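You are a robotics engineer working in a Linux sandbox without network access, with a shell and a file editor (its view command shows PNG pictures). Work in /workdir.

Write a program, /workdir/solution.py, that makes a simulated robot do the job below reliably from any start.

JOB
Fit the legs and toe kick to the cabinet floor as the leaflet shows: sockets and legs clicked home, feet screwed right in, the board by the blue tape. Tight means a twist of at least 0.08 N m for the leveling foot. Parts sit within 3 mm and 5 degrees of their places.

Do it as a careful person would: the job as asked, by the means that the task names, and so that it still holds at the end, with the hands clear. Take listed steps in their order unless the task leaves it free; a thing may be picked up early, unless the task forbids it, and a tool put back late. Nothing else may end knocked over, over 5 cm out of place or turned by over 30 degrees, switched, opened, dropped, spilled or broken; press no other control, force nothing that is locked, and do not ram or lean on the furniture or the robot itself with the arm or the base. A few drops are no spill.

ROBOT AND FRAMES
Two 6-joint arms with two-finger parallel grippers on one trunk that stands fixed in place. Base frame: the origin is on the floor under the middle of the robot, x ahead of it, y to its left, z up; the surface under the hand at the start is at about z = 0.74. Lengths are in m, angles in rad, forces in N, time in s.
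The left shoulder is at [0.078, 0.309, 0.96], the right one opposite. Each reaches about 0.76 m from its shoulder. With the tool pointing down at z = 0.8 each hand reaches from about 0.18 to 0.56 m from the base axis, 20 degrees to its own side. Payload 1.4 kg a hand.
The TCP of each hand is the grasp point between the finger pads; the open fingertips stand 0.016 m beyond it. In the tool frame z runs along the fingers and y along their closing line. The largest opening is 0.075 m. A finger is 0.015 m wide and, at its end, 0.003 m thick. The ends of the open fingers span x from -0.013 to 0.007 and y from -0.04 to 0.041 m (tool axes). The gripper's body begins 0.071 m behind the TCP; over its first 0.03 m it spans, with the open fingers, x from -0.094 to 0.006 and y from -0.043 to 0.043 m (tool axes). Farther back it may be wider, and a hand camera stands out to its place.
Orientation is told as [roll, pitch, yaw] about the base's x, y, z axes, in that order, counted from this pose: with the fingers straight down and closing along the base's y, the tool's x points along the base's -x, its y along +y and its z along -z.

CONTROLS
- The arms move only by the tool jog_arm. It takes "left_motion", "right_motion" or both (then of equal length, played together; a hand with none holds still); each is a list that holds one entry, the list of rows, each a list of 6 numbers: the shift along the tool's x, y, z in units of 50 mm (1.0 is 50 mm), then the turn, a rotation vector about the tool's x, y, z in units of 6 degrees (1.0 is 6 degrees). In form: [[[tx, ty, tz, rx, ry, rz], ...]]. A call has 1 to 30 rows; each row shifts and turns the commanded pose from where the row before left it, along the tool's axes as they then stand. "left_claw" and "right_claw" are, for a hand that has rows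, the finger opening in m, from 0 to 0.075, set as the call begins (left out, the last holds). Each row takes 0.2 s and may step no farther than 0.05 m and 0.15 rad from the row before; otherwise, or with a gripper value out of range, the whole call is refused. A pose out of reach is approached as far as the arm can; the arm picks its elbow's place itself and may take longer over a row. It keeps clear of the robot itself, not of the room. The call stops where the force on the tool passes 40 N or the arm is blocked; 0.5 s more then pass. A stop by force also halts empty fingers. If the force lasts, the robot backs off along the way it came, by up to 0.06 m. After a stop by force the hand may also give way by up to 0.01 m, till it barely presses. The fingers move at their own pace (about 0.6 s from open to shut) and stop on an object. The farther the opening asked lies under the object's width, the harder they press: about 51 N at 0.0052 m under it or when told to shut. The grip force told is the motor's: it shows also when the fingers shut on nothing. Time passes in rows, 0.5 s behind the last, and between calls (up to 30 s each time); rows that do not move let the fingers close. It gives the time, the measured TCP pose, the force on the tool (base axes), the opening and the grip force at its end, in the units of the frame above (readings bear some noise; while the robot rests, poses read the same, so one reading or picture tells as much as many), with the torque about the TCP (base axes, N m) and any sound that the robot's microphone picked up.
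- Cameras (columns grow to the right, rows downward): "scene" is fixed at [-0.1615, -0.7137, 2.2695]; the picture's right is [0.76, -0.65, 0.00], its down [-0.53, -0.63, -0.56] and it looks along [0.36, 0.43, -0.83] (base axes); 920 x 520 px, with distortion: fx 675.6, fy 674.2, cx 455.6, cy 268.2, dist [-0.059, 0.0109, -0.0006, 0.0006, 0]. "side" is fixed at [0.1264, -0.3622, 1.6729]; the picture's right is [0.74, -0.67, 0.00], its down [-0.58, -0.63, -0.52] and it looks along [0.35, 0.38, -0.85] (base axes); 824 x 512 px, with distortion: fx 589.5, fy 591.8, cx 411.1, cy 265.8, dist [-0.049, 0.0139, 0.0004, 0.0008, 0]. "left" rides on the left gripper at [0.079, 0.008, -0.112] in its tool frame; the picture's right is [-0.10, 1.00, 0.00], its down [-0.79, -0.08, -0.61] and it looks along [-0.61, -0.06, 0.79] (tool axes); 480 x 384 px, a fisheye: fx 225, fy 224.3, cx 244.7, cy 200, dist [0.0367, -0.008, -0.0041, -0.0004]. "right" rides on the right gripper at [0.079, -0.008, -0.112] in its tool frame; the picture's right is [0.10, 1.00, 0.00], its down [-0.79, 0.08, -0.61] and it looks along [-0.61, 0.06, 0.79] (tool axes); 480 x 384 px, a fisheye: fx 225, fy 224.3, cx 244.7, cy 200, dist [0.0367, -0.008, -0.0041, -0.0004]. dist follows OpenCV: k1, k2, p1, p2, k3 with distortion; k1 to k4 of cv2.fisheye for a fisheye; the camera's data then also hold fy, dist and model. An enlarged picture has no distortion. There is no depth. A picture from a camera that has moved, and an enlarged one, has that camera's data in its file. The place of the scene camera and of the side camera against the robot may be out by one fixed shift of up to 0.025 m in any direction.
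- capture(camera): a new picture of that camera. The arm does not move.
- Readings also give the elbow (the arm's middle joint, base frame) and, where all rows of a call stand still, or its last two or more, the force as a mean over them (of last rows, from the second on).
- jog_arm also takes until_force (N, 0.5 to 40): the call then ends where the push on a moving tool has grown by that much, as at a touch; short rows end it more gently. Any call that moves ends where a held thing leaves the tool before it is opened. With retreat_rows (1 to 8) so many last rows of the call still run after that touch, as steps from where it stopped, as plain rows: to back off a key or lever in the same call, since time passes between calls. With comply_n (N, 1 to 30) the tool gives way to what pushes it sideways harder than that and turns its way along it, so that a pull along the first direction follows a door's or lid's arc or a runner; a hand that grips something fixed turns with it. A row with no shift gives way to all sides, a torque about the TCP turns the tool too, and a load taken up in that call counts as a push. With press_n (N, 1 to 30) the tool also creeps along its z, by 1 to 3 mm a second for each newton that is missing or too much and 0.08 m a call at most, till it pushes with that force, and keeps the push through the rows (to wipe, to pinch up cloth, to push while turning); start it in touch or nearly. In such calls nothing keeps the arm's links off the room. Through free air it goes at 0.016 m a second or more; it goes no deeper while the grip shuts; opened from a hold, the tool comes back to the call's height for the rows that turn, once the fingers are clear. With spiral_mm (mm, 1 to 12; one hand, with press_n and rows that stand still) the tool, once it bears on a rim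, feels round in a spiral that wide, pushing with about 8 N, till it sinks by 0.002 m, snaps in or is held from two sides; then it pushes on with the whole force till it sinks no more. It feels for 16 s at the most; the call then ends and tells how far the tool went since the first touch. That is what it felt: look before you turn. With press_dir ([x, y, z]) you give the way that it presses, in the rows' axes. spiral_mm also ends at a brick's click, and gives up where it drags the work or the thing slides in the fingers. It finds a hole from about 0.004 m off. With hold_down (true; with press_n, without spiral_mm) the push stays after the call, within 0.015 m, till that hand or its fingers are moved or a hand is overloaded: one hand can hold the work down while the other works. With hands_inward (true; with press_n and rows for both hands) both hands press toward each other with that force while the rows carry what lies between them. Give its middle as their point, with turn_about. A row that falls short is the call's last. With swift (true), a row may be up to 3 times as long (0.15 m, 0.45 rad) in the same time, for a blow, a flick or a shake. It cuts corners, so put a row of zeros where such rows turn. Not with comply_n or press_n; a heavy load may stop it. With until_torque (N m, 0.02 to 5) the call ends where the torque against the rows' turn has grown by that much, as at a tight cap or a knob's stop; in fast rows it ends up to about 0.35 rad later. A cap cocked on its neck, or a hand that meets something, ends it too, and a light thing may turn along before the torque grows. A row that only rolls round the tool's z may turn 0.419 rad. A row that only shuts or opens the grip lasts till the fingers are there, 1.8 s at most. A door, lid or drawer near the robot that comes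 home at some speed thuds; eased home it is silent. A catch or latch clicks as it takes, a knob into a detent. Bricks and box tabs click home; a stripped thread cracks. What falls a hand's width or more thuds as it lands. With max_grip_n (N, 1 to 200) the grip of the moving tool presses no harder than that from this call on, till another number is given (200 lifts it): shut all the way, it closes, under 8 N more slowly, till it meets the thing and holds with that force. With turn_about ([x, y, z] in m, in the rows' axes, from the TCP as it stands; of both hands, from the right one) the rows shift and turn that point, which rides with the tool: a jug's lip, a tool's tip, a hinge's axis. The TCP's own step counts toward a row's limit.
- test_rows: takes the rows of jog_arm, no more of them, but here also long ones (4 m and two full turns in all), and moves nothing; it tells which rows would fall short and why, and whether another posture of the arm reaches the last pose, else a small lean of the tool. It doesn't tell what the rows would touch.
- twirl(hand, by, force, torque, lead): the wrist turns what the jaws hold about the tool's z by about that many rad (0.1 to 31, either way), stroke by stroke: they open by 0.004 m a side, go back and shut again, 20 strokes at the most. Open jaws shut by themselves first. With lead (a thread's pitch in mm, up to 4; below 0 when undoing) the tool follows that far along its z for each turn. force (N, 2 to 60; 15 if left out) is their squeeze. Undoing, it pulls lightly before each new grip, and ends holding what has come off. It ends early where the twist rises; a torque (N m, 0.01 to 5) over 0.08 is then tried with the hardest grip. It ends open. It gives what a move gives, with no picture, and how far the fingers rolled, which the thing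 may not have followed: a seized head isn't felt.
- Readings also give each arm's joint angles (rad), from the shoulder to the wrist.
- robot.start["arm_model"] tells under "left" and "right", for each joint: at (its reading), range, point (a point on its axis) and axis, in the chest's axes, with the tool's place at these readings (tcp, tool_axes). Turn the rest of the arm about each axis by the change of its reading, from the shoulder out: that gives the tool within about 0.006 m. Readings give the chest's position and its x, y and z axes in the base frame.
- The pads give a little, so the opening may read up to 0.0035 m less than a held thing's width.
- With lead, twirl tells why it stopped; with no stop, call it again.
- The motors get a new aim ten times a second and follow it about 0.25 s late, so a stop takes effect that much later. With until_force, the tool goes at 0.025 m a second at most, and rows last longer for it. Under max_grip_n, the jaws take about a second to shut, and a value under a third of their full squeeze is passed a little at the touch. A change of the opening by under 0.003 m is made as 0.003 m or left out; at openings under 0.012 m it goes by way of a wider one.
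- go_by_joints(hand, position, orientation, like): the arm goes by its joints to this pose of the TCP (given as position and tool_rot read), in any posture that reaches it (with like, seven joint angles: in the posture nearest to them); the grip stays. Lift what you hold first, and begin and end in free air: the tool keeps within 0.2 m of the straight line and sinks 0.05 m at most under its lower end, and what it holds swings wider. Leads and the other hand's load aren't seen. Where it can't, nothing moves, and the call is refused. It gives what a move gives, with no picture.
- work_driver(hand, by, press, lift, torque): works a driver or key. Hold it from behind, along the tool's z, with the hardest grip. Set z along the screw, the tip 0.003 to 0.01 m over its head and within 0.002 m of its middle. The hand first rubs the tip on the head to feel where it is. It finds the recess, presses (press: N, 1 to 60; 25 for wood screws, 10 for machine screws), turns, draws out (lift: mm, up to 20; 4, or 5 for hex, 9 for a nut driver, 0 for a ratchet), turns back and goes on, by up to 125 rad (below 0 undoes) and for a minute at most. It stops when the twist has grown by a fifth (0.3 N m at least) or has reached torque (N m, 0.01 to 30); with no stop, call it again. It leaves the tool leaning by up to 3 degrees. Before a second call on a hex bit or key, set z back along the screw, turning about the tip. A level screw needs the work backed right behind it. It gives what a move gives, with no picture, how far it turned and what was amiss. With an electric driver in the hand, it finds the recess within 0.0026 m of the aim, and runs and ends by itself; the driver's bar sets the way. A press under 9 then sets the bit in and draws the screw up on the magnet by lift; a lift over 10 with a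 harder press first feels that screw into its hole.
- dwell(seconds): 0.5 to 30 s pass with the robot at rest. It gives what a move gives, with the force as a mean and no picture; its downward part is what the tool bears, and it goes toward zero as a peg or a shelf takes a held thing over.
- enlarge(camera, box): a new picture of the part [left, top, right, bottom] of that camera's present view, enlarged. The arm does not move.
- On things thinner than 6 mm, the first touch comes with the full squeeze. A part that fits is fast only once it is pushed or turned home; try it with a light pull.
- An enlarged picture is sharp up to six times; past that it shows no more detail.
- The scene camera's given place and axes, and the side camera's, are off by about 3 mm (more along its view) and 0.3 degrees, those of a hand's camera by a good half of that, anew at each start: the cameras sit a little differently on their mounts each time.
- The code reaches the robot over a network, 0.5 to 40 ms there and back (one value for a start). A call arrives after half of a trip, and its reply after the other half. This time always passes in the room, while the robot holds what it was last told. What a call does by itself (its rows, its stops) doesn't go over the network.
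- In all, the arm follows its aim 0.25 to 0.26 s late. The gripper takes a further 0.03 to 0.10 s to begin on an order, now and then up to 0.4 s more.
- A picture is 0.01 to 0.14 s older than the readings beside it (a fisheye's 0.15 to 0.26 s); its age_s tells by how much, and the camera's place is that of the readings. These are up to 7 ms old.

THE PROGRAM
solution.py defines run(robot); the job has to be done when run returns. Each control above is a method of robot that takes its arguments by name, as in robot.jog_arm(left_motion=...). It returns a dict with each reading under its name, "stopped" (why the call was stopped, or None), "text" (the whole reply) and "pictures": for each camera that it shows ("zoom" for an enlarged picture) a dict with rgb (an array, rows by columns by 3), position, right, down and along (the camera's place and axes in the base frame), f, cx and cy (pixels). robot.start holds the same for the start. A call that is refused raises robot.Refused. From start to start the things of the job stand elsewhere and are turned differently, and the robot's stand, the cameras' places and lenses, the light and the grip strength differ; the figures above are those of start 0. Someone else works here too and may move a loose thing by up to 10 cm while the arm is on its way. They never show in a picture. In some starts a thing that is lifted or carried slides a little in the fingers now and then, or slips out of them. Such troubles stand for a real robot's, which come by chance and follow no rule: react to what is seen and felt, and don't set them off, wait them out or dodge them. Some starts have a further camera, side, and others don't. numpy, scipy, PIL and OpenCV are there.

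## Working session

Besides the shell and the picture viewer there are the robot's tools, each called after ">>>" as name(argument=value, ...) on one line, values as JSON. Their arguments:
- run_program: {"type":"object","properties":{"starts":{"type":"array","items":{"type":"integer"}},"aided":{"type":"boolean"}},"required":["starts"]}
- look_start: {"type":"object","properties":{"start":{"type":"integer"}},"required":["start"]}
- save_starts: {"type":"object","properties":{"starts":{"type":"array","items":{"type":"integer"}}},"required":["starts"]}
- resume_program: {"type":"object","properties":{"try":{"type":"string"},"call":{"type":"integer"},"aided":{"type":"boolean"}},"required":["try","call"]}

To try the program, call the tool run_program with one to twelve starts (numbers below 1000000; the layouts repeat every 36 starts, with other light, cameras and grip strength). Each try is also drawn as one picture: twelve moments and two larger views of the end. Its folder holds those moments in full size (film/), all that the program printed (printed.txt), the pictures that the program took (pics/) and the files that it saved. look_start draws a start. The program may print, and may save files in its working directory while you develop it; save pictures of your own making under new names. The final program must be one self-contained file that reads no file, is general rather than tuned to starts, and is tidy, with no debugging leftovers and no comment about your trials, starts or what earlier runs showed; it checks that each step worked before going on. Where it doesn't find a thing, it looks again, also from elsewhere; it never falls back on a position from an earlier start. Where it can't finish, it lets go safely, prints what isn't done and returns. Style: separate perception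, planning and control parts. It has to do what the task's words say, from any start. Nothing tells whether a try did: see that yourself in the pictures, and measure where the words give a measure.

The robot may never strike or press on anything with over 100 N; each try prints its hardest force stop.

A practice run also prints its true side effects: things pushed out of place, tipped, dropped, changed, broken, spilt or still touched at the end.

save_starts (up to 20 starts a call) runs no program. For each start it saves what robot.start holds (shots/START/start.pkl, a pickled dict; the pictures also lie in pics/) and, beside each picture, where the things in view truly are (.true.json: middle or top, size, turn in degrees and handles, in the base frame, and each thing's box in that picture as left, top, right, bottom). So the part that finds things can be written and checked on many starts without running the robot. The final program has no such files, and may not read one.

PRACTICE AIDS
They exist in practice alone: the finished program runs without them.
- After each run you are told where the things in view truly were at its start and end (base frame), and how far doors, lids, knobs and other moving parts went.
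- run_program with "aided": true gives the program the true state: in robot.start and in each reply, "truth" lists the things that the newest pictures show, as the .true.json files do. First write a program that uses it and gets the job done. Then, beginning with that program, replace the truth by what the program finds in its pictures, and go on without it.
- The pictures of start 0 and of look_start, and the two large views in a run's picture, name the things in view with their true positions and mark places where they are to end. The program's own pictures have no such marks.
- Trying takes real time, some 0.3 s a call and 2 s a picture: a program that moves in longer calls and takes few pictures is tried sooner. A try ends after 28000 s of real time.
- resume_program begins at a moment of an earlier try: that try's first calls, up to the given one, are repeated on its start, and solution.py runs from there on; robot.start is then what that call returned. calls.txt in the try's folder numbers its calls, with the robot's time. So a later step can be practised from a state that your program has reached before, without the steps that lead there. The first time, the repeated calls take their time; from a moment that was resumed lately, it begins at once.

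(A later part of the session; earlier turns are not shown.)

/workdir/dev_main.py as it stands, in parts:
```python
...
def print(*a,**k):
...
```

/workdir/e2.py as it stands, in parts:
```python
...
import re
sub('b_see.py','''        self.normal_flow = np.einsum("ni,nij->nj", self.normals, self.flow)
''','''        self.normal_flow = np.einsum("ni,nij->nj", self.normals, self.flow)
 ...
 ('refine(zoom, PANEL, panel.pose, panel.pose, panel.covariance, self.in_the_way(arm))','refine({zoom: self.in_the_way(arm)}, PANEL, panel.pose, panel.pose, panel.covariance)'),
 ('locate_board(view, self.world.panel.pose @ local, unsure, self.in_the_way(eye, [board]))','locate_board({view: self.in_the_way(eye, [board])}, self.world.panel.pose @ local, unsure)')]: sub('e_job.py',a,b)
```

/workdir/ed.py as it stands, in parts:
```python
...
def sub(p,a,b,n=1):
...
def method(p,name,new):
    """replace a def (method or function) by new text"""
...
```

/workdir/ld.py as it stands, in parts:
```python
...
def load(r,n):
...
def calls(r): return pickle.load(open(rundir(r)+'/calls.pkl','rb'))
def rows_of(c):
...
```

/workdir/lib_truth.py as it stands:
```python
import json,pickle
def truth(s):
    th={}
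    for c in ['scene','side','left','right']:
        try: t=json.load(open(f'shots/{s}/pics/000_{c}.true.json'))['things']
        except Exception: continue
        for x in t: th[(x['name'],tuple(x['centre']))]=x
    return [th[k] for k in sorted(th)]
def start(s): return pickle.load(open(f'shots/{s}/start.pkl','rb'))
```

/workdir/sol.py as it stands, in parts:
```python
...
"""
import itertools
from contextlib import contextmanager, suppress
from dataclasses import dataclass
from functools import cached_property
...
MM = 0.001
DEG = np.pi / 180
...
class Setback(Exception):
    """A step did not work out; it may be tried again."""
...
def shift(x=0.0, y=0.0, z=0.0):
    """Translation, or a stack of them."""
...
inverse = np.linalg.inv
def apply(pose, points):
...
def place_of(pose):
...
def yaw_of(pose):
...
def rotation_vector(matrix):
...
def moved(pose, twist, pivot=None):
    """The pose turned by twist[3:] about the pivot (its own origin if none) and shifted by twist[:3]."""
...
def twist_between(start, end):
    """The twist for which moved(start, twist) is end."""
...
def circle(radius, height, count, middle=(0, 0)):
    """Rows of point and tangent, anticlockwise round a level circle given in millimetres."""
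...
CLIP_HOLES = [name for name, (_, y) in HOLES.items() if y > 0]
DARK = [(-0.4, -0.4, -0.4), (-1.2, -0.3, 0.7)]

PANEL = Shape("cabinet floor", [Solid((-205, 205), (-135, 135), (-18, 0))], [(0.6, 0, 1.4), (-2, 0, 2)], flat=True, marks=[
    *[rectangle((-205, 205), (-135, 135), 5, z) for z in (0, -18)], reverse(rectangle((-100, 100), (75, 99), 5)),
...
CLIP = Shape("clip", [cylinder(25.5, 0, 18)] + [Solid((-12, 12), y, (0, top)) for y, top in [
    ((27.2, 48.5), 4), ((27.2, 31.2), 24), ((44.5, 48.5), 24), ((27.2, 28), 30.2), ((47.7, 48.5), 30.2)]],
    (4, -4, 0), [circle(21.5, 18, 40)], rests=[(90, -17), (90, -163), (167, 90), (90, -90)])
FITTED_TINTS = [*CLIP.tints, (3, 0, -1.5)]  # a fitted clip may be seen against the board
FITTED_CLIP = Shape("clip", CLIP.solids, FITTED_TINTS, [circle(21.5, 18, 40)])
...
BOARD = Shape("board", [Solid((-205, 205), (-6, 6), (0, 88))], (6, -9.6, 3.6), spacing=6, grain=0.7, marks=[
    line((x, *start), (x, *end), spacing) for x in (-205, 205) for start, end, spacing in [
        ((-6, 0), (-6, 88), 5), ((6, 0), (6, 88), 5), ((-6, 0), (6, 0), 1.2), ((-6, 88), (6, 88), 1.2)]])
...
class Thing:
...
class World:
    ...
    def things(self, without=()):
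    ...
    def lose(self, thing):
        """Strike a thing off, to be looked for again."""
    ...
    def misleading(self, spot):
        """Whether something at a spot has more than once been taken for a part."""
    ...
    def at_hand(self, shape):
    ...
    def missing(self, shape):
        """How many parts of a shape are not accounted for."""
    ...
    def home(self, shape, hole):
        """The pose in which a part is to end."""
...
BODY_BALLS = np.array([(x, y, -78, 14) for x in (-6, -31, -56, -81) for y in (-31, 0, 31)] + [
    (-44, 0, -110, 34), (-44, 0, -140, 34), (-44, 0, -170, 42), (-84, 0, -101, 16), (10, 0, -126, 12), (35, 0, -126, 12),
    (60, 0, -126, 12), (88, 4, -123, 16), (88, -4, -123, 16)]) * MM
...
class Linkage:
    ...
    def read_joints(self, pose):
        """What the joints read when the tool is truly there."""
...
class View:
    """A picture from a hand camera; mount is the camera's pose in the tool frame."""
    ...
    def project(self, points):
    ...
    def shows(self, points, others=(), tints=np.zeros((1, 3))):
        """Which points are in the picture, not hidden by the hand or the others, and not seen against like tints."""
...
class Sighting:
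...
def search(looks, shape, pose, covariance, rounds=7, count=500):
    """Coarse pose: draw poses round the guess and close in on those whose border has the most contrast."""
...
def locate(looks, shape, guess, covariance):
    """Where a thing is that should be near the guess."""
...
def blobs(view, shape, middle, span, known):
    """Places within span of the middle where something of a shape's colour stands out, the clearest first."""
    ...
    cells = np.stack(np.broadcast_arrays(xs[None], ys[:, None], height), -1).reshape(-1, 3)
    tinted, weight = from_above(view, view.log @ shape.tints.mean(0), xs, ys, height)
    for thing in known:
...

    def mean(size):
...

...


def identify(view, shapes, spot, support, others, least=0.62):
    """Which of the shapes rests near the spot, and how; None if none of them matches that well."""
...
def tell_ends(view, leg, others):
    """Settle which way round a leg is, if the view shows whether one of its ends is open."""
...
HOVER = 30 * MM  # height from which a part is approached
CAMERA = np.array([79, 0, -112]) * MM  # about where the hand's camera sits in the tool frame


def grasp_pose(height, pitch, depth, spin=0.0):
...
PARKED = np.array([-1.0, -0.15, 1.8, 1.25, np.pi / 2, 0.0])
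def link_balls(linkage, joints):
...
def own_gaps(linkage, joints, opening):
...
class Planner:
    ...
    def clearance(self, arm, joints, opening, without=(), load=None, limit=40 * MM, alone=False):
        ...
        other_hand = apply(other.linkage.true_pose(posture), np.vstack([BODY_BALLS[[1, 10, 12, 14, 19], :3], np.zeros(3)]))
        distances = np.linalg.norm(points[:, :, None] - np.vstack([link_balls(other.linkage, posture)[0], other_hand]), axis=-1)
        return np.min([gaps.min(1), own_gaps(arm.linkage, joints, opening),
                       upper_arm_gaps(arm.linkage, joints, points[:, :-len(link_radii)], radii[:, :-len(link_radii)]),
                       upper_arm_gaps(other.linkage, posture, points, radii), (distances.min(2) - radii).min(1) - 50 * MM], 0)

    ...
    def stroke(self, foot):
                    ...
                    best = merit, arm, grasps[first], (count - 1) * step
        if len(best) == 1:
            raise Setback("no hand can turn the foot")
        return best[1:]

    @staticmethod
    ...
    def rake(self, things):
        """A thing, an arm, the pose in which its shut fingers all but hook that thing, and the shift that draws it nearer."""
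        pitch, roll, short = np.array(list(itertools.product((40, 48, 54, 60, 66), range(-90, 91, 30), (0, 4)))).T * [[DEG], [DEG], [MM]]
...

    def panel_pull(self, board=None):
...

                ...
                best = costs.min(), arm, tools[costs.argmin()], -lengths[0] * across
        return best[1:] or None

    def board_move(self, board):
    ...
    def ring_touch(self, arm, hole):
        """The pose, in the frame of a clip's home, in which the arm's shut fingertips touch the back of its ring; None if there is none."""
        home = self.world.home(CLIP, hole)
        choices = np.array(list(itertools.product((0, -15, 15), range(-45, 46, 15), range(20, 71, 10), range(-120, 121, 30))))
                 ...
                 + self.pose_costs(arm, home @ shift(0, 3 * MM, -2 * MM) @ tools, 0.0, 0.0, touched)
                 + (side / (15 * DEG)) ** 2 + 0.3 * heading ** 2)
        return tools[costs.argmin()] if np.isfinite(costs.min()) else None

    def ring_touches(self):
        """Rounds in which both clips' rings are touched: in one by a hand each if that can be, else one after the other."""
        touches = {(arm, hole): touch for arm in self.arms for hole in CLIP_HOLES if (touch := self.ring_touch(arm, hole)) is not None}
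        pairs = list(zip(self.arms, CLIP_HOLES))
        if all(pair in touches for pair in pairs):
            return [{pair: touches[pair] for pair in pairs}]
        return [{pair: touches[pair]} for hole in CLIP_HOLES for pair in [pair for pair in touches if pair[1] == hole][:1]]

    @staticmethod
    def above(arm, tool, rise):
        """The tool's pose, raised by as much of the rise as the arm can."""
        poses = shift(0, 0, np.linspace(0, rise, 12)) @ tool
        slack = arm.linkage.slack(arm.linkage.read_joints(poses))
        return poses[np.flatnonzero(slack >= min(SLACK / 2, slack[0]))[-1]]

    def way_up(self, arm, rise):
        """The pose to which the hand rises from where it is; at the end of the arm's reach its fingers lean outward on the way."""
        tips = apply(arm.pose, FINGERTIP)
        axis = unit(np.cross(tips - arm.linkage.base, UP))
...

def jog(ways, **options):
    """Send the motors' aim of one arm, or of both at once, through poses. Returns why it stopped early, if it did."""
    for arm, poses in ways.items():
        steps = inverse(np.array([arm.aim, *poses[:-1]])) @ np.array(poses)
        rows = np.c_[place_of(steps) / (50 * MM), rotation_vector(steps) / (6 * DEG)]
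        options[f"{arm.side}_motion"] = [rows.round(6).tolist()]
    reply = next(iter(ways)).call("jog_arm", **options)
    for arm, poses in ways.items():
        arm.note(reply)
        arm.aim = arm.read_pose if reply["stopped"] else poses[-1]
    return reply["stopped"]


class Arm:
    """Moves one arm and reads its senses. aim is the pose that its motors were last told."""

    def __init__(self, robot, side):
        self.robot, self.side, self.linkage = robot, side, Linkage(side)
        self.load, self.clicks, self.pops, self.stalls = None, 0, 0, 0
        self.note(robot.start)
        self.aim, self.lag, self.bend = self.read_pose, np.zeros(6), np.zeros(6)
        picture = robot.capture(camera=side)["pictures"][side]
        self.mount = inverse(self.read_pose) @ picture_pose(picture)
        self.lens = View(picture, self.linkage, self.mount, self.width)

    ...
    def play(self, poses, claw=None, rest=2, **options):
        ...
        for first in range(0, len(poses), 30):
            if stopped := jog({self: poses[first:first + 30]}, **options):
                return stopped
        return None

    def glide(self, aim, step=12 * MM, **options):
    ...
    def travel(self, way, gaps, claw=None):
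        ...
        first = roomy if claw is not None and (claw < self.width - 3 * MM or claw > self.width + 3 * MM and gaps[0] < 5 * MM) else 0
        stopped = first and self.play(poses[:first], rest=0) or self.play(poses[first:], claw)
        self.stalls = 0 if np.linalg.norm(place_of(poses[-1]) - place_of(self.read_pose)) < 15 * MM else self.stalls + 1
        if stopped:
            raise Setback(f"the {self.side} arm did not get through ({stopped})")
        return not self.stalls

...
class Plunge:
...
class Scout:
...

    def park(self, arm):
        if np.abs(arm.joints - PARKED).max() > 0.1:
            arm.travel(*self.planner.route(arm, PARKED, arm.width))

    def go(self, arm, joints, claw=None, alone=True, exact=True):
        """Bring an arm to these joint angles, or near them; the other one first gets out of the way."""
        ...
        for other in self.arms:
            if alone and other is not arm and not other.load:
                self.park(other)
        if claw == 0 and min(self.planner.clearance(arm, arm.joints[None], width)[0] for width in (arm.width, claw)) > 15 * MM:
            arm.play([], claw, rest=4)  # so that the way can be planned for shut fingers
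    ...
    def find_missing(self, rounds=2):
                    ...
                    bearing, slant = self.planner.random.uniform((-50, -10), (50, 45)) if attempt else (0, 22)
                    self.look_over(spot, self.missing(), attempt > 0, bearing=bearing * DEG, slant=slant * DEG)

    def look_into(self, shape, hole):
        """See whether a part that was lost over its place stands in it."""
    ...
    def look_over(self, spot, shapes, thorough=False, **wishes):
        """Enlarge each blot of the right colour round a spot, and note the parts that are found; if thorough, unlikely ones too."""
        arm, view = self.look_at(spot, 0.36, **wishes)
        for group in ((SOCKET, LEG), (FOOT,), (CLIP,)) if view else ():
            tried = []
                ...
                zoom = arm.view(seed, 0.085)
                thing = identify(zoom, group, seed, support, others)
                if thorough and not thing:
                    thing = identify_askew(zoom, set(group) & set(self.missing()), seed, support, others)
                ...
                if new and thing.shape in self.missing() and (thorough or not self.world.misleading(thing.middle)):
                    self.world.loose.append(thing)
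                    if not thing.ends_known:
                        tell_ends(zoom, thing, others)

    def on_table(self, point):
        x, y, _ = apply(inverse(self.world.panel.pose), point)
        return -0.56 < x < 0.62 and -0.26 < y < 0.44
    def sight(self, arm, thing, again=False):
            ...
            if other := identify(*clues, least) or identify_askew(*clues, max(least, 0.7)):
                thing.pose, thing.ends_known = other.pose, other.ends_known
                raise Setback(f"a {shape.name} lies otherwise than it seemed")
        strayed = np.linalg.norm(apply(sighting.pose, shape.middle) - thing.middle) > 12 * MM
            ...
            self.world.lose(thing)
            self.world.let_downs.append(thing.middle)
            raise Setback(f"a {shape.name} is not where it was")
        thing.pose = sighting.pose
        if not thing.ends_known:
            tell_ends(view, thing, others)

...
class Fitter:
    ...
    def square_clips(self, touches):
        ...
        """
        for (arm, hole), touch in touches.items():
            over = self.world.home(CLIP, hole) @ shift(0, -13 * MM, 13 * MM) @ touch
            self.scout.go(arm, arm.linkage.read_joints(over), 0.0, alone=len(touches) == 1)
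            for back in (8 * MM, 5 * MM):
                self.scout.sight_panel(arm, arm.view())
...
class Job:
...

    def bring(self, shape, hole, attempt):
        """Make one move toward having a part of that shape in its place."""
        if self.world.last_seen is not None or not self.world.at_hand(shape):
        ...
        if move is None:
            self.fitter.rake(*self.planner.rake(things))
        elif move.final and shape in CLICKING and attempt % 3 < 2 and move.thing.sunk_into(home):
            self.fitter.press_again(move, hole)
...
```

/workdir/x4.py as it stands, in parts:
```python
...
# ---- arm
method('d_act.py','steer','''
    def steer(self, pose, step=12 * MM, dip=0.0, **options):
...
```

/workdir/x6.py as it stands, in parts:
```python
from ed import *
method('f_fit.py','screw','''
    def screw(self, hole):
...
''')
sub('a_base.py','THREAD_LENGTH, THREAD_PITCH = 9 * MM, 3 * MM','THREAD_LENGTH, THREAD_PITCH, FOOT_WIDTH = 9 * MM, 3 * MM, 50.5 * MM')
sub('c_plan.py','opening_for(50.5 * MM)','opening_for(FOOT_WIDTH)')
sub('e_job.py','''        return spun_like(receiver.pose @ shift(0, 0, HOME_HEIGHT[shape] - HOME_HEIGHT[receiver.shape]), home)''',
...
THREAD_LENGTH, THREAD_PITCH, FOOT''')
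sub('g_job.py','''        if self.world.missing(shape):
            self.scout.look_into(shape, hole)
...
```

```bash
cd /workdir; cat w0.py; ls -t *.py | head -12; cat $(ls -t q[4-9].py 2>/dev/null | head -2)
```

```text
from u2 import *
import os
SHAPES={s.name:s for s in (FITTED_CLIP,CLIP_RING,CLIP_CHANNEL,PANEL,SOCKET,LEG,FOOT,CLIP,BOARD,LEAFLET,RACK,ROBOT_BEAM,HAND,LINK)}
def rundir(r): return sorted(glob.glob('/workdir/runs/%s*'%r),key=len)[0]
def pics(r): return sorted([f for f in glob.glob(rundir(r)+'/pics/*.png') if not os.path.basename(f).startswith('000_')],key=lambda f:int(os.path.basename(f).split('_')[0]))
def views(r): return pickle.load(open(rundir(r)+'/views.pkl','rb'))
def remake(r,d):
    L=Linkage(d['side']);L.errors=d['errors'];v=View(loadpic(pics(r)[d['pic']-1]),L,d['mount'],d['width'])
    if 'cam' in d: v.pose=d['cam']
    return v,SHAPES[d['shape']],[Thing(SHAPES[n],p) for n,p in d['others']]
def show(r,ks,n=3,name='a',size=400):
    V=views(r);ims=[]
    for k in ks:
        ds=[d for d in V if d['pic']==k]
        if ds:
            X=[(remake(r,d),d) for d in ds];v=X[0][0][0];im=draw(v,[(x[1],d['pose'],x[2]) for x,d in X],size/v.size[1])
        else: im=cv2.imread(pics(r)[k-1]);im=cv2.resize(im,None,fx=size/im.shape[0],fy=size/im.shape[0],interpolation=cv2.INTER_AREA)
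        cv2.putText(im,str(k),(5,20),0,.7,(0,0,255),2);ims.append(im)
    sheet(ims,n,name)
if __name__=='__main__':
    import sys;show(sys.argv[1],eval(sys.argv[2]),*map(eval,sys.argv[3:4]),size=int(sys.argv[4]) if len(sys.argv)>4 else 400)
q7.py
q6.py
q5.py
q4.py
q3.py
q2.py
q1.py
solution.py
sol.py
m18.py
k6.py
k5.py
from ld import *
import sol
np.set_printoptions(precision=1,suppress=True,linewidth=200)
r='064_start220';job=load(r,161);W=job.world
P=pics(r);MO={s:[d['mount'] for d in views(r) if d['side']==s][0] for s in('left','right')}
for a in job.arms: print(a.side,a.linkage.errors/Linkage.ERROR_SIZE)
for t in W.loose: print(t.shape.name,t.middle*1e3)
hc=sol.has_colour;sol.has_colour=lambda *a:True
for k,sh in((49,CLIP),(79,CLIP),(38,FOOT),(39,FOOT),(40,FOOT)):
    v=View(loadpic(P[k-1]),job.arms[1].linkage,MO['right'],.075)
    t=sol.identify(v,[sh],v.on_plane(v.size/2,.762),TABLE_Z,[],.3)
    s=locate({v:[]},sh,t.pose,doubt(15,1));s=refine({v:[]},sh,s.pose,s.pose,doubt(15,1))
    print(k,t.middle*1e3,apply(s.pose,sh.middle)*1e3,'%.2f'%s.match,hc(v,sh,s.pose,[]),v.eye*1e3,v.joints/DEG)
from ld import *
import sol
np.set_printoptions(precision=3,suppress=True,linewidth=200)
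r='064_start220';job=load(r,161);W=job.world
P=pics(r);MO={s:[d['mount'] for d in views(r) if d['side']==s][0] for s in('left','right')}
true=np.array([.302,-.287,.76]);side=None;Z=[]
for k,p in enumerate(P):
    b=os.path.basename(p)
    if 'zoom' not in b: side='left' if 'left' in b else 'right';continue
    if side!='right': continue
    v=View(loadpic(p),job.arms[1].linkage,MO[side],.075)
    if np.abs(v.project(true)-v.size/2).max()<70 and v.scale(true)<4000: Z.append((k+1,v))
print([k for k,v in Z])
ims=[]
for tints in ([(4,-4,0)],[(3,-1.5,-1.5)],[(4,-4,0),(0,4,-4)],[(4,-4,0),(3.5,0,-3.5)]):
    CLIP.tints=np.array(tints,np.float32);out=[]
    for k,v in Z[:4]:
        hc=sol.has_colour;sol.has_colour=lambda *a:True
        t=sol.identify(v,[CLIP],v.on_plane(v.size/2,.762),TABLE_Z,[],.3);sol.has_colour=hc
        if t:
            s=refine({v:[]},CLIP,t.pose,t.pose,doubt(1,1));out.append('%d m%.2f %s %s'%(k,s.match,t.middle,hc(v,CLIP,t.pose,[])))
            if k==Z[0][0]: ims.append(draw(v,[(CLIP,t.pose,[])],400/v.size[1]))
    print(tints,out)
sheet(ims,4,'a')
```

```bash
cd /workdir; cat > p1.py <<'E'
from ed import sub,method
sub('a_base.py','import itertools\n','import itertools\nimport re\n')
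method('d_act.py','jog','''
def jog(ways, **options):
    """Send the motors' aim of one arm, or of both at once, through poses. Returns why it stopped early, if it did."""
    for arm, poses in ways.items():
        steps = inverse(np.array([arm.aim, *poses[:-1]])) @ np.array(poses)
        rows = np.c_[place_of(steps) / (50 * MM), rotation_vector(steps) / (6 * DEG)]
        options[f"{arm.side}_motion"] = [rows.round(6).tolist()]
    reply = next(iter(ways)).call("jog_arm", **options)
    shortfall = " ".join(str(text) for key, text in reply.items() if "hand out of reach" in key)
    for arm, poses in ways.items():
        arm.note(reply)
        arm.aim = arm.read_pose if reply["stopped"] else aim_after(arm, poses, shortfall) if shortfall else poses[-1]
    return reply["stopped"]


def aim_after(arm, poses, shortfall):
    """Where an arm's aim is left by a row that falls short, for such a row is its call's last."""
    told = re.search(r"row (\\d+).*?short by ([\\d.]+) m", shortfall)
    if not told:
        return arm.read_pose
    before, after = [arm.aim, *poses][int(told[1]) - 1:][:2]
    back = twist_between(after, before)
    return moved(after, back * arm.held_back * min(float(told[2]) / (np.linalg.norm(back[:3]) + 1e-6), 1))
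''')
sub('d_act.py','''            if stopped := jog({self: poses[first:first + 30]}, **options):
                return stopped
        return None
''','''            stopped = jog({self: poses[first:first + 30]}, **options)
            if stopped or self.held_back:
                return stopped
        return None
''')
sub('d_act.py','''        stopped = first and self.play(poses[:first], rest=0) or self.play(poses[first:], claw)
''','''        stopped = first and self.play(poses[:first], rest=0)
        if not (stopped or first and self.held_back):
            stopped = self.play(poses[first:], claw)
''')
sub('c_plan.py','''CAMERA = np.array([79, 0, -112]) * MM  # about where the hand's camera sits in the tool frame
''','''CAMERA = np.array([79, 0, -112]) * MM  # about where the hand's camera sits in the tool frame
WRISTS_APART = 146 * MM  # the robot lets the axes of its forearms and wrists come no nearer to each other
''')
sub('c_plan.py','''        distances = np.linalg.norm(points[:, :, None] - np.vstack([link_balls(other.linkage, posture)[0], other_hand]), axis=-1)
''','''        distances = np.linalg.norm(points[:, :, None] - np.vstack([link_balls(other.linkage, posture)[0], other_hand]), axis=-1)
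        wrist_gaps = distances[:, -len(link_radii):, :len(link_radii)].min((1, 2)) - WRISTS_APART
''')
sub('c_plan.py','''        return np.min([gaps.min(1), own_gaps(arm.linkage, joints, opening),
''','''        return np.min([gaps.min(1), own_gaps(arm.linkage, joints, opening), wrist_gaps,
''')
sub('c_plan.py','''        """The pose, in the frame of a clip's home, in which the arm's shut fingertips touch the back of its ring; None if there is none."""
''','''        """The best poses, in the frame of a clip's home, in which the arm's shut fingertips touch the back of its ring; with their costs."""
''')
sub('c_plan.py','''                 + (side / (15 * DEG)) ** 2 + 0.3 * heading ** 2)
        return tools[costs.argmin()] if np.isfinite(costs.min()) else None
''','''                 + (side / (15 * DEG)) ** 2 + 0.3 * heading ** 2 + self.random.random(len(tools)) / 2)
        best = np.argsort(costs)[:150]
        return tools[best], costs[best]
''')
method('c_plan.py','ring_touches','''
    def ring_touches(self):
        """Rounds in which both clips' rings are touched: in one by a hand each if that can be, else one after the other."""
        choices = {(arm, hole): self.ring_touch(arm, hole) for arm in self.arms for hole in CLIP_HOLES}
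        pairs, axes, hands = list(zip(self.arms, CLIP_HOLES)), [], []
        for arm, hole in pairs:
            tools = self.world.home(CLIP, hole) @ shift(0, -8 * MM, 0) @ choices[arm, hole][0]
            axes.append(link_balls(arm.linkage, arm.linkage.read_joints(tools))[0])
            hands.append(apply(tools, BODY_BALLS[[10, 12, 14, 19], :3]))
        gaps = np.minimum(*(np.linalg.norm(left[:, None, :, None] - right[:, None], axis=-1).min((2, 3)) - least
                            for (left, right), least in ((axes, WRISTS_APART), (hands, 95 * MM))))
        costs = np.add.outer(*(choices[pair][1] for pair in pairs)) + (np.maximum(60 * MM - gaps, 0) / (15 * MM)) ** 2
        costs[gaps < 8 * MM] = np.inf
        if np.isfinite(costs.min()):
            return [{pair: choices[pair][0][index] for pair, index in zip(pairs, np.unravel_index(costs.argmin(), costs.shape))}]
        singles = [min(((arm, hole) for arm in self.arms), key=lambda pair: choices[pair][1][0]) for hole in CLIP_HOLES]
        return [{pair: choices[pair][0][0]} for pair in singles if np.isfinite(choices[pair][1][0])]
''')
sub('f_fit.py','''        for (arm, hole), touch in touches.items():
            over = self.world.home(CLIP, hole) @ shift(0, -13 * MM, 13 * MM) @ touch
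            self.scout.go(arm, arm.linkage.read_joints(over), 0.0, alone=len(touches) == 1)
''','''        for count, ((arm, hole), touch) in enumerate(touches.items()):
            over = self.world.home(CLIP, hole) @ shift(0, -13 * MM, 13 * MM) @ touch
            self.scout.go(arm, arm.linkage.read_joints(over), 0.0, alone=not count)
''')
method('e_job.py','park','''
    def park(self, arm):
        """Bring an arm to its place of rest; returns whether it got there."""
        return np.abs(arm.joints - PARKED).max() < 0.1 or arm.travel(*self.planner.route(arm, PARKED, arm.width))
''')
sub('e_job.py','''            if alone and other is not arm and not other.load:
                self.park(other)
''','''            if alone and other is not arm and not other.load and not self.park(other):
                self.park(arm)
                self.park(other)
''')
sub('e_job.py','''                    self.look_over(spot, self.missing(), attempt > 0, bearing=bearing * DEG, slant=slant * DEG)

''','''                    for thing in self.look_over(spot, self.missing(), attempt > 0, bearing=bearing * DEG, slant=slant * DEG):
                        self.confirm(thing, -np.sign(bearing))
        self.world.last_seen = None

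    def confirm(self, thing, sense):
        """Look at a find from other sides, and strike it off unless it is borne out: it may be a blot, or lie far below the table."""
        for bearing in (sense or 1) * np.array([35, -35]) * DEG:
            arm, view = self.look_at(thing.middle, 0.28, bearing=bearing, slant=35 * DEG)
            with suppress(Setback):
                return view and self.sight(arm, thing)
            if thing not in self.world.loose:
                return None
        return self.world.lose(thing)

''')
sub('e_job.py','''        """Enlarge each blot of the right colour round a spot, and note the parts that are found; if thorough, unlikely ones too."""
        arm, view = self.look_at(spot, 0.36, **wishes)
''','''        """Enlarge each blot of the right colour round a spot; note and return the parts that are found, if thorough unlikely ones too."""
        (arm, view), finds = self.look_at(spot, 0.36, **wishes), []
''')
sub('e_job.py','''                thing = identify(zoom, group, seed, support, others)
''','''                thing = identify(zoom, group, seed, support, others, 0.55 if thorough else 0.62)
''')
sub('e_job.py','''                    self.world.loose.append(thing)
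                    if not thing.ends_known:
                        tell_ends(zoom, thing, others)
''','''                    self.world.loose.append(thing)
                    finds.append(thing)
                    if not thing.ends_known:
                        tell_ends(zoom, thing, others)
        return finds
''')
sub('e_job.py','''                thing.pose, thing.ends_known = other.pose, other.ends_known
                raise''','''                self.world.let_downs.append(thing.middle)
                thing.pose, thing.ends_known = other.pose, other.ends_known
                if self.world.misleading(thing.middle):
                    self.world.lose(thing)
                raise''')
sub('c_plan.py','''        if len(best) == 1:
            raise Setback(f"a {things[0].shape.name} is out of reach")
        return best[1:]
''','''        return best[1:] or None
''')
sub('c_plan.py','''        """A thing, an arm, the pose in which its shut fingers all but hook that thing, and the shift that draws it nearer."""''',
'''        """A thing, an arm, the pose in which its shut fingers all but hook that thing, and the shift that draws it nearer; or None."""''')
sub('g_job.py','''            self.fitter.rake(*self.planner.rake(things))
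''','''            self.draw_nearer(things)
''')
sub('g_job.py','''    def bring(self, shape, hole, attempt):
''','''    def draw_nearer(self, things):
        """Rake one of the things nearer; if none can be reached, they are looked for anew."""
        plan = self.planner.rake(things)
        if not plan:
            for thing in things:
                self.world.lose(thing)
                self.world.let_downs.append(thing.middle)
            raise Setback(f"a {things[0].shape.name} is out of reach")
        self.fitter.rake(*plan)

    def bring(self, shape, hole, attempt):
''')
E
python p1.py; grep -n "class Thing" -B2 -A14 src/a_base.py; ./mk.sh; cat mk.sh
cat > q8.py <<'E'
from ld import *
import sol,glob
np.set_printoptions(precision=2,suppress=True,linewidth=200)
OPT=[[(4,-4,0)],[(4,-4,0),(0,4,-4)],[(4,-4,0),(0,2.6,-2.6)]]
R=[]
for dd in sorted(glob.glob('runs/064_start*')):
    r=dd[5:]
    try: V=[d for d in views(r) if d['shape']=='clip' and d['pose'][2,3]<.775]
    except Exception: continue
    for d in V[::3][:5]:
        v,sh,o=remake(r,d);out=[]
        for t in OPT:
            CLIP.tints=np.array(t,np.float32);s=locate({v:o},CLIP,d['guess'],d['cov']);out.append(s)
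        print(r[9:],d['pic'],' | '.join('%.2f %.2f %s %s'%(s.match,s.detail,'%.1f'%(1e3*np.linalg.norm(place_of(s.pose)-place_of(out[0].pose))),'%.1f'%(np.linalg.norm(twist_between(s.pose,out[0].pose)[3:])/DEG)) for s in out))
E
export OMP_NUM_THREADS=1; timeout 280 python q8.py
```

```text
269-
270-@dataclass(eq=False)
271:class Thing:
272-    shape: Shape
273-    pose: np.ndarray
274-    ends_known: bool = True  # false for a leg that may lie the other way round
275-
276-    @property
277-    def middle(self):
278-        return apply(self.pose, self.shape.middle)
279-
280-    def sunk_into(self, home):
281-        """Whether it stands in that home, if not all the way down."""
282-        x, y, z = place_of(inverse(home) @ self.pose)
283-        return np.hypot(x, y) < 6 * MM and z < DEPTH[self.shape] - 3 * MM and lean_of(self.pose, home) < 7 * DEG
284-
285-
#!/bin/bash
cd /workdir; cat src/[a-g]_*.py > sol.py
216 124 0.92 0.86 0.0 0.0 | 0.92 0.87 0.0 0.0 | 0.92 0.87 0.0 0.0
216 139 0.79 0.79 0.0 0.0 | 0.83 0.83 0.0 0.0 | 0.80 0.80 0.0 0.0
216 142 0.84 0.81 0.0 0.0 | 0.85 0.82 0.0 0.0 | 0.85 0.82 0.0 0.0
216 147 0.97 0.89 0.0 0.0 | 0.97 0.89 0.0 0.0 | 0.97 0.89 0.0 0.0
216 294 0.70 0.70 0.0 0.0 | 0.71 0.71 0.0 0.0 | 0.71 0.71 0.0 0.0
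217 128 0.93 0.91 0.0 0.0 | 0.93 0.90 0.0 0.0 | 0.93 0.91 0.0 0.0
217 145 0.78 0.77 0.0 0.0 | 0.77 0.77 0.1 0.0 | 0.77 0.77 0.1 0.0
217 148 0.98 0.89 0.0 0.0 | 0.98 0.88 0.0 0.0 | 0.98 0.89 0.0 0.0
217 301 0.73 0.72 0.0 0.0 | 0.74 0.73 0.0 0.0 | 0.74 0.73 0.0 0.0
217 307 0.73 0.72 0.0 0.0 | 0.74 0.72 0.0 0.0 | 0.74 0.72 0.0 0.0
218 95 0.92 0.90 0.0 0.0 | 0.94 0.92 0.0 0.0 | 0.93 0.91 0.0 0.0
218 111 0.85 0.79 0.0 0.0 | 0.89 0.81 0.0 0.0 | 0.86 0.80 0.0 0.0
218 114 0.81 0.81 0.0 0.0 | 0.82 0.82 0.0 0.0 | 0.81 0.81 0.0 0.0
218 119 0.97 0.93 0.0 0.0 | 0.97 0.93 0.0 0.0 | 0.97 0.93 0.0 0.0
218 243 0.84 0.79 0.0 0.0 | 0.86 0.80 0.0 0.0 | 0.85 0.80 0.0 0.0
219 92 0.93 0.89 0.0 0.0 | 0.93 0.89 0.1 0.0 | 0.91 0.88 0.0 0.0
219 105 0.92 0.89 0.0 0.0 | 0.89 0.87 0.0 0.0 | 0.88 0.86 0.0 0.0
219 108 0.91 0.85 0.0 0.0 | 0.91 0.85 0.0 0.0 | 0.91 0.85 0.0 0.0
219 113 0.95 0.91 0.0 0.0 | 0.95 0.91 0.0 0.0 | 0.95 0.91 0.0 0.0
219 263 0.78 0.78 0.0 0.0 | 0.79 0.79 0.0 0.0 | 0.79 0.79 0.0 0.0
220 171 0.13 0.07 0.0 0.0 | 0.14 0.07 0.8 0.2 | 0.13 0.07 0.3 0.0
220 175 0.94 0.83 0.0 0.0 | 0.99 0.85 0.1 0.0 | 0.99 0.85 0.1 0.0
220 189 0.75 0.67 0.0 0.0 | 0.76 0.70 1.0 4.5 | 0.73 0.68 0.9 4.4
220 191 0.20 0.20 0.0 0.0 | 0.30 0.30 2.4 1.7 | 0.25 0.25 1.4 0.4
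220 191 0.65 0.54 0.0 0.0 | 0.65 0.54 1.7 1.0 | 0.66 0.55 0.2 0.2
221 119 0.95 0.91 0.0 0.0 | 0.94 0.90 0.0 0.0 | 0.95 0.90 0.0 0.0
221 122 0.97 0.86 0.0 0.0 | 0.97 0.86 0.0 0.0 | 0.97 0.86 0.0 0.0
221 133 0.98 0.90 0.0 0.0 | 0.98 0.90 0.0 0.0 | 0.98 0.90 0.0 0.0
221 139 0.94 0.84 0.0 0.0 | 0.93 0.84 0.0 0.0 | 0.94 0.85 0.0 0.0
221 142 0.94 0.89 0.0 0.0 | 0.94 0.89 0.0 0.0 | 0.94 0.89 0.0 0.0
222 105 0.80 0.78 0.0 0.0 | 0.83 0.79 0.0 0.0 | 0.82 0.79 0.0 0.0
222 107 0.84 0.77 0.0 0.0 | 0.86 0.78 0.0 0.0 | 0.85 0.77 0.0 0.0
222 118 0.84 0.84 0.0 0.0 | 0.84 0.84 0.0 0.0 | 0.84 0.84 0.0 0.0
222 123 0.93 0.88 0.0 0.0 | 0.93 0.88 0.0 0.0 | 0.93 0.88 0.0 0.0
222 263 0.68 0.68 0.0 0.0 | 0.71 0.71 0.0 0.0 | 0.69 0.69 0.0 0.0
223 100 0.91 0.88 0.0 0.0 | 0.89 0.87 0.0 0.0 | 0.90 0.88 0.0 0.0
223 106 0.91 0.79 0.0 0.0 | 0.91 0.79 0.0 0.0 | 0.91 0.79 0.0 0.0
223 109 0.90 0.79 0.0 0.0 | 0.92 0.80 0.0 0.0 | 0.92 0.80 0.0 0.0
223 111 0.89 0.77 0.0 0.0 | 0.90 0.77 0.0 0.0 | 0.89 0.77 0.0 0.0
223 116 0.87 0.79 0.0 0.0 | 0.87 0.79 0.0 0.0 | 0.87 0.79 0.0 0.0
224 105 0.92 0.90 0.0 0.0 | 0.92 0.91 0.0 0.1 | 0.94 0.92 0.0 0.0
224 114 0.93 0.92 0.0 0.0 | 0.94 0.92 0.0 0.0 | 0.94 0.93 0.0 0.0
224 117 0.89 0.81 0.0 0.0 | 0.89 0.81 0.0 0.0 | 0.89 0.81 0.0 0.0
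224 121 0.89 0.85 0.0 0.0 | 0.94 0.89 0.1 0.1 | 0.94 0.88 0.0 0.0
224 137 0.82 0.79 0.0 0.0 | 0.89 0.85 0.4 0.1 | 0.85 0.83 0.5 0.1
225 97 0.88 0.84 0.0 0.0 | 0.91 0.86 0.1 0.1 | 0.91 0.85 0.1 0.1
225 112 0.88 0.81 0.0 0.0 | 0.93 0.87 0.1 0.1 | 0.89 0.82 0.1 0.0
225 115 0.94 0.88 0.0 0.0 | 0.94 0.88 0.0 0.0 | 0.94 0.88 0.0 0.0
225 120 0.97 0.91 0.0 0.0 | 0.97 0.91 0.0 0.0 | 0.97 0.91 0.0 0.0
225 253 0.72 0.72 0.0 0.0 | 0.74 0.74 0.0 0.0 | 0.73 0.73 0.0 0.0
226 109 0.87 0.81 0.0 0.0 | 0.87 0.81 0.0 0.0 | 0.87 0.81 0.0 0.0
226 123 0.90 0.85 0.0 0.0 | 0.90 0.85 0.0 0.0 | 0.90 0.85 0.0 0.0
226 134 0.85 0.80 0.0 0.0 | 0.85 0.81 0.0 0.0 | 0.85 0.80 0.0 0.0
226 282 0.72 0.56 0.0 0.0 | 0.74 0.55 0.0 0.1 | 0.74 0.57 0.0 0.0
226 288 0.75 0.59 0.0 0.0 | 0.75 0.58 0.0 0.0 | 0.75 0.58 0.0 0.0
227 101 0.92 0.90 0.0 0.0 | 0.91 0.89 0.0 0.0 | 0.91 0.90 0.0 0.0
227 112 0.90 0.86 0.0 0.0 | 0.90 0.86 0.1 0.0 | 0.90 0.86 0.0 0.0
227 128 0.82 0.82 0.0 0.0 | 0.82 0.70 1.1 0.4 | 0.82 0.70 1.1 0.4
227 256 0.70 0.64 0.0 0.0 | 0.74 0.67 0.1 0.2 | 0.71 0.64 0.0 0.0
227 262 0.69 0.66 0.0 0.0 | 0.72 0.69 0.1 0.2 | 0.69 0.66 0.0 0.0
```

```bash
cd /workdir; cat > q9.py <<'E'
from ld import *
import sol,glob
np.set_printoptions(precision=2,suppress=True,linewidth=200)
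OPT=[[(4,-4,0)],[(4,-4,0),(0,4,-4)],[(3,-1.5,-1.5)],[(3.5,-2.5,-1)]]
for dd in sorted(glob.glob('runs/064_start2[12]?')):
    r=dd[5:]
    S=pickle.load(open(rundir(r)+'/states.pkl','rb'));job=load(r,min(S));W=job.world
    P=pics(r);MO={s:[d['mount'] for d in views(r) if d['side']==s][0] for s in('left','right')}
    clips=[t.middle for t in W.at_hand(CLIP)]
    if '220' in r: clips=[np.array([.302,-.287,.76])]
    known=[t for t in W.loose if t.shape is not CLIP];out=[];n=0
    for k,p in enumerate(P[:90 if '220' in r else 60]):
        b=os.path.basename(p)
        if 'zoom' in b or k<20: continue
        side='left' if 'left' in b else 'right'
        v=View(loadpic(p),job.arms[side=='right'].linkage,MO[side],.075)
        c=[c for c in clips if np.abs(v.project(c)-v.size/2).max()<130 and v.shows(c[None])[0] and np.linalg.norm(v.eye-c)<.5]
        if not c: continue
        res=[]
        for t in OPT:
            CLIP.tints=np.array(t,np.float32);B=[s for s in blobs(v,CLIP,c[0]+[.03,.03,0],.25,known) if job.scout.on_table(s)]
            res.append('%s/%d'%([next((i for i,s in enumerate(B) if np.linalg.norm((s-x)[:2])<.03),None) for x in c],len(B)))
        print(r[9:],k+1,' | '.join(res));n+=1
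        if n>(5 if '220' in r else 1): break
E
export OMP_NUM_THREADS=1; timeout 280 python q9.py
```

```text
216 37 [0, None]/5 | [None, None]/5 | [None, None]/5 | [0, None]/5
217 37 [0, 3]/6 | [0, 4]/8 | [0, 3]/8 | [0, 3]/8
218 37 [2]/7 | [3]/8 | [2]/8 | [2]/8
218 45 [0]/3 | [None]/2 | [None]/4 | [None]/3
219 33 [1]/5 | [1]/6 | [1]/6 | [1]/6
219 42 [1]/5 | [1]/6 | [1]/8 | [1]/7
220 37 [0]/7 | [0]/7 | [0]/7 | [0]/7
220 78 [0]/2 | [0]/6 | [0]/7 | [0]/6
221 54 [1, 0]/5 | [1, 0]/7 | [1, 0]/7 | [1, 0]/6
222 37 [0, 2]/6 | [5, 2]/7 | [5, 2]/7 | [5, 2]/7
223 34 [3, 2]/8 | [3, 2]/10 | [3, 2]/10 | [3, 2]/10
223 41 [None]/4 | [2]/5 | [None]/5 | [None]/4
224 37 [None, None]/3 | [2, None]/5 | [2, None]/5 | [None, None]/4
224 49 [2]/4 | [2]/5 | [2]/6 | [2]/5
225 32 [2, 1]/7 | [2, None]/7 | [2, 1]/8 | [2, 1]/8
226 32 [0, None]/6 | [0, None]/6 | [0, None]/6 | [0, None]/6
226 47 [0]/4 | [0]/6 | [0]/6 | [0]/6
227 33 [0, 1]/5 | [3, 1]/7 | [3, 1]/7 | [3, 1]/7
```

```bash
cd /workdir; cat > p2.py <<'E'
from ed import sub,method
sub('a_base.py','''    (4, -4, 0), [circle(21.5, 18, 40)], rests=[(90, -17), (90, -163), (167, 90), (90, -90)])
FITTED_TINTS = [*CLIP.tints, (3, 0, -1.5)]''','''    ORANGE, [circle(21.5, 18, 40)], rests=[(90, -17), (90, -163), (167, 90), (90, -90)])
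FITTED_TINTS = [ORANGE[0], (3, 0, -1.5)]''')
sub('a_base.py','''DARK = [(-0.4, -0.4, -0.4), (-1.2, -0.3, 0.7)]
''','''DARK = [(-0.4, -0.4, -0.4), (-1.2, -0.3, 0.7)]
ORANGE = [(4, -4, 0), (0, 4, -4)]  # in strong light it looks yellow
''')
sub('b_see.py','''view.log @ shape.tints.mean(0), xs''','''view.log @ (shape.tints[0] if shape is CLIP else shape.tints.mean(0)), xs''')
E
python p2.py; ./mk.sh
cat > q10.py <<'E'
from ld import *
import sol,glob,time
np.set_printoptions(precision=0,suppress=True,linewidth=200)
for dd in sorted(glob.glob('runs/06[34]_start???')):
    r=dd[5:]
    try: S=pickle.load(open(rundir(r)+'/states.pkl','rb'))
    except Exception: continue
    job=load(r,max(S));W=job.world
    if len(W.fitted)<14: continue
    for a in job.arms: a.joints=PARKED.copy();a.load=None
    W.loose=[];W.fitted[BOARD,None]=Thing(BOARD,W.home(BOARD,None))
    t=time.time();R=job.planner.ring_touches();t=time.time()-t;out=[]
    for rd in R:
        for (a,h),T in rd.items():
            a.joints=a.linkage.read_joints(W.home(CLIP,h)@shift(0,-.013,.013)@T)
            out.append('%s-%s c%.1f lean%.0f'%(a.side[0],h[0],job.planner.pose_costs(a,(W.home(CLIP,h)@shift(0,-.005,-.006)@T)[None],0.,.02)[0],np.arccos(-T[2,2])/DEG))
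        if len(rd)==2:
            l,rr=[link_balls(a.linkage,a.joints)[0] for a in job.arms];out.append('wr %.0f'%(1e3*np.linalg.norm(l[:,None]-rr,axis=-1).min()))
            out.append(str([round(1e3*job.planner.clearance(a,a.joints[None],0.)[0]) for a in job.arms]))
    print(r[9:],int(r[9:])%36,len(R),'%.1fs'%t,place_of(W.panel.pose)*1e3,'%.0f'%(yaw_of(W.panel.pose)/DEG),*out)
E
export OMP_NUM_THREADS=1; timeout 280 python q10.py; sed -n 70,140p mock.py
```

```text
181 1 1 2.1s [369. 239. 758.] -90 l-l c2.4 lean30 r-r c2.0 lean30 wr 482 [10, 15]
187 7 2 1.5s [380. 383. 758.] -44 l-l c2.2 lean30 l-r c2.2 lean30
190 10 1 2.3s [454.  12. 760.] -94 l-l c2.4 lean30 r-r c1.3 lean20 wr 322 [10, 15]
191 11 1 2.0s [379. 274. 757.] -90 l-l c2.8 lean30 r-r c2.3 lean30 wr 450 [11, 14]
195 15 1 2.3s [466. 186. 759.] -92 l-l c2.5 lean30 r-r c3.1 lean40 wr 520 [10, 15]
198 18 1 2.2s [462. 103. 758.] -90 l-l c2.2 lean30 r-r c1.2 lean20 wr 343 [10, 15]
202 22 1 2.3s [420.  58. 759.] -88 l-l c2.8 lean40 r-r c1.8 lean30 wr 348 [15, 11]
204 24 1 2.3s [431.  50. 759.] -89 l-l c2.6 lean40 r-r c1.3 lean20 wr 359 [15, 15]
216 0 1 2.1s [446. 115. 759.] -90 l-l c2.5 lean30 r-r c1.3 lean20 wr 340 [10, 15]
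217 1 1 2.1s [369. 236. 758.] -89 l-l c2.1 lean30 r-r c1.9 lean20 wr 324 [11, 4]
218 2 1 2.3s [369.  84. 759.] -88 l-l c1.8 lean20 r-r c1.8 lean30 wr 317 [15, 16]
219 3 1 2.5s [376.  58. 758.] -85 l-l c1.8 lean20 r-r c1.9 lean30 wr 324 [15, 11]
221 5 1 2.5s [450. 118. 759.] -90 l-l c2.8 lean30 r-r c1.4 lean20 wr 335 [10, 16]
222 6 1 2.1s [336. 173. 759.] -87 l-l c2.7 lean30 r-r c2.6 lean30 wr 295 [11, 10]
224 8 1 2.3s [415. 171. 759.] -97 l-l c2.2 lean30 r-r c1.2 lean20 wr 307 [10, 13]
225 9 1 2.3s [378.  72. 758.] -93 l-l c2.6 lean40 r-r c2.0 lean40 wr 306 [15, 16]
226 10 1 2.2s [443.  18. 758.] -96 l-l c2.8 lean40 r-r c1.6 lean30 wr 340 [14, 11]
227 11 1 1.9s [387. 258. 757.] -88 l-l c2.7 lean30 r-r c2.3 lean30 wr 458 [11, 14]
        LINE.append(f(s,*a));return g(s,*a,**k)
    setattr(cls,name,h)
ang=lambda T:np.arccos(-T[2,2].clip(-1,1))/DEG
note(Fitter,'take',lambda s,m:m.thing.shape.name[0].upper()+m.arm.side[0]+('%.0f'%ang(m.grasp) if m.final else '%.0f'%ang(m.thing.pose@m.grasp)+('_' if m.goal[2,2]<.5 else '^')))
note(Fitter,'rake',lambda s,t,a,tool,d:'RAKE-%s%s%.0f/%.0f'%(t.shape.name,a.side[0],ang(tool),np.linalg.norm(d)/MM))
note(Fitter,'take_board',lambda s,m,g:'B%s x%.0f p%.0f sk%.0f ln%.0f'%(m.arm.side[0],m.grasp[0,3]/MM,ang(m.grasp),np.linalg.norm(rotation_vector(g@inverse(m.grasp)))/DEG,np.arccos(m.goal[2,2].clip(-1,1))/DEG))
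note(Fitter,'square_clips',lambda s,t:'Bsq'+''.join(a.side[0] for a,_ in t))
note(Fitter,'draw_board',lambda s,*a:'Bdraw')
note(Fitter,'pull_panel',lambda s,a,tool,d:'Pull%s%.0f/%.0f'%(a.side[0],ang(tool),np.linalg.norm(d)/MM))
Scout.check_panel=lambda s:None
_st=Planner.stroke
def st(s,f):
    a,g,sw=r=_st(s,f);LINE.append('(%s%.0f/%.0f)'%(a.side[0],ang(g),sw/DEG));return r
Planner.stroke=st
M.print=lambda *a:LINE.append('<<'+' '.join(map(str,a))+'>>')
def make(s,rng=None):
    r=Fake();job=Job(r);r.arms={a.side:a for a in job.arms};W=job.world;W.ground=TABLE_Z;T=truth(s)
    f=[t for t in T if t['name']=='cabinet floor'][0];W.panel=Thing(PANEL,shift(*f['centre'][:2],PANEL_Z)@turn('z',f['yaw']*DEG));W.panel_origin=place_of(W.panel.pose)
    for t in T:
        if t['name'] in SH:
            sh=SH[t['name']];tilt=min(sh.rests,key=lambda a:abs(lean_of(a)-t['tilt']*DEG));tilt=sh.rests[np.random.randint(1,4) if t['centre'][0]>.5 else 3] if sh is CLIP and os.environ.get('FLIP') else tilt;W.loose.append(Thing(sh,sh.resting(np.array(t['centre']),TABLE_Z,tilt,t['yaw']*DEG)))
            if sh is BOARD: W.fixtures.append(Thing(LEAFLET,W.loose[-1].pose@shift({5:-.08,34:-.08,0:.047,7:.09}.get(s,0),.06,0)@LEAFLET_LEAN))
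    W.fixtures+=[Thing(RACK,p) for p in find_strips(W.panel,W.at_hand(SOCKET),W.at_hand(FOOT))]
    if rng is not None:
        for a in job.arms: L=a.linkage;L.errors=rng.normal(size=17)*Linkage.ERROR_SIZE*.9;L.errors[8:11]=0;L.errors[8:11]=place_of(L.forward(L.USUAL)-L.true_pose(L.USUAL))
    return job
if __name__=='__main__':
  for s in eval(sys.argv[1]):
    t0=time.time();LINE.clear();job=make(s,np.random.default_rng(s+int(sys.argv[3])) if len(sys.argv)>3 else None);job.TRIES=3
    job.persist(job.make_room);job.work();job.persist(job.withdraw)
    L=LINE if len(sys.argv)>2 and sys.argv[2]=='1' else [x for x in LINE if x[0] in'<BP' or 'RAKE' in x]
    print(s,'fit',len(job.world.fitted),'n%d t%.0f'%(job.arms[0].robot.n,job.arms[0].robot.t),*L,'%.0fs'%(time.time()-t0),flush=True)
```

```bash
cd /workdir; export OMP_NUM_THREADS=1; (timeout 400 python mock.py "[3,9,7]" 0 100 > m1.txt 2>&1 &) ; timeout 400 python mock.py "[10,18,2]" 0 100 > m2.txt 2>&1; sleep 15; cat m1.txt m2.txt | cut -c1-400; awk 'length>140' sol.py; python -m pyflakes sol.py 2>&1 | head
```

```text
3 fit 15 n596 t1313 Bl x-30 p20 sk8 ln0 Bsqlr 115s
9 fit 15 n568 t1235 Bl x-0 p20 sk8 ln0 Bsqlr 92s
10 fit 15 n640 t1438 Pulll30/38 Bl x-32 p20 sk28 ln3 Bdraw Bl x-61 p20 sk14 ln2 Bsqlr 85s
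18 fit 15 n651 t1450 Pulll35/38 RAKE-legl40/80 Bl x-33 p20 sk38 ln9 Bdraw Bl x-36 p40 sk24 ln9 Bsqlr 105s
2 fit 15 n569 t1246 Bl x0 p20 sk2 ln0 Bsqlr 64s
        """The best poses, in the frame of a clip's home, in which the arm's shut fingertips touch the back of its ring; with their costs."""
python3.13: No module named pyflakes
```

```bash
cd /workdir; export OMP_NUM_THREADS=1; cat m1.txt | cut -c1-300; python - <<'E'
from ed import sub
sub('c_plan.py','''"""The best poses, in the frame of a clip's home, in which the arm's shut fingertips touch the back of its ring; with their costs."""''','''"""The best poses in the frame of a clip's home, and their costs, in which the arm's shut fingertips touch its ring's back."""''')
E
./mk.sh; cat > q11.py <<'E'
from ld import *
import glob,types
for r in ['064_start219','064_start225','064_start226','063_start209','063_start197','064_start223']:
    out=[]
    for c in calls(r):
        k=c[4];s=c[1];m=' '.join(y for x,y in k.items() if 'hand out of reach' in x)
        if m and not k['stopped']:
            a=types.SimpleNamespace(aim=c[2],held_back=True,read_pose=None);R=rows_of(c)
            A=sol.aim_after(a,list(R),m);out.append('%s%.0f'%(c[5][0],1e3*np.linalg.norm(place_of(A)-k[s+'_position'])))
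    print(r,*out)
E
python q11.py; grep -h -o '"[a-z]* hand out of reach[^"]*"' -r runs/064_start219/calls.txt | head -2; grep -o 'out of reach[^}]\{0,160\}' -h runs/0[456]*/calls.txt | sed -E 's/[0-9.]+/N/g' | sort | uniq -c | sort -rn | head
```

```text
3 fit 15 n596 t1313 Bl x-30 p20 sk8 ln0 Bsqlr 115s
9 fit 15 n568 t1235 Bl x-0 p20 sk8 ln0 Bsqlr 92s
064_start219 t5 g6 g102 t4 g3 g102 t2 g2 g102 t3 g2 g106 t4 g1 g104 t2 g2 g101 t2 g1 g100 t2 g1 g100 t3 g1 g100 t3 g1 t0 t399 g99
064_start225 t2 t505
064_start226 t5 s9 s29 t4 s12 s38 t9 s12 s35 s5 s14 t2 t9 s13 s35 t3 t4 t5 s11 s35 t4 s12 s38 t9 s15 s42 t3 g4 g1 t5 t3 s12 s30 t4 g6 g8 t2 g1 t4 g3
063_start209 t5 s9 t8 t2 t5 t1 s15 t6 s12 s3 t4 s4 g38
063_start197 t3 b10 b13 b16 b13 b18
064_start223 t2 t4
```

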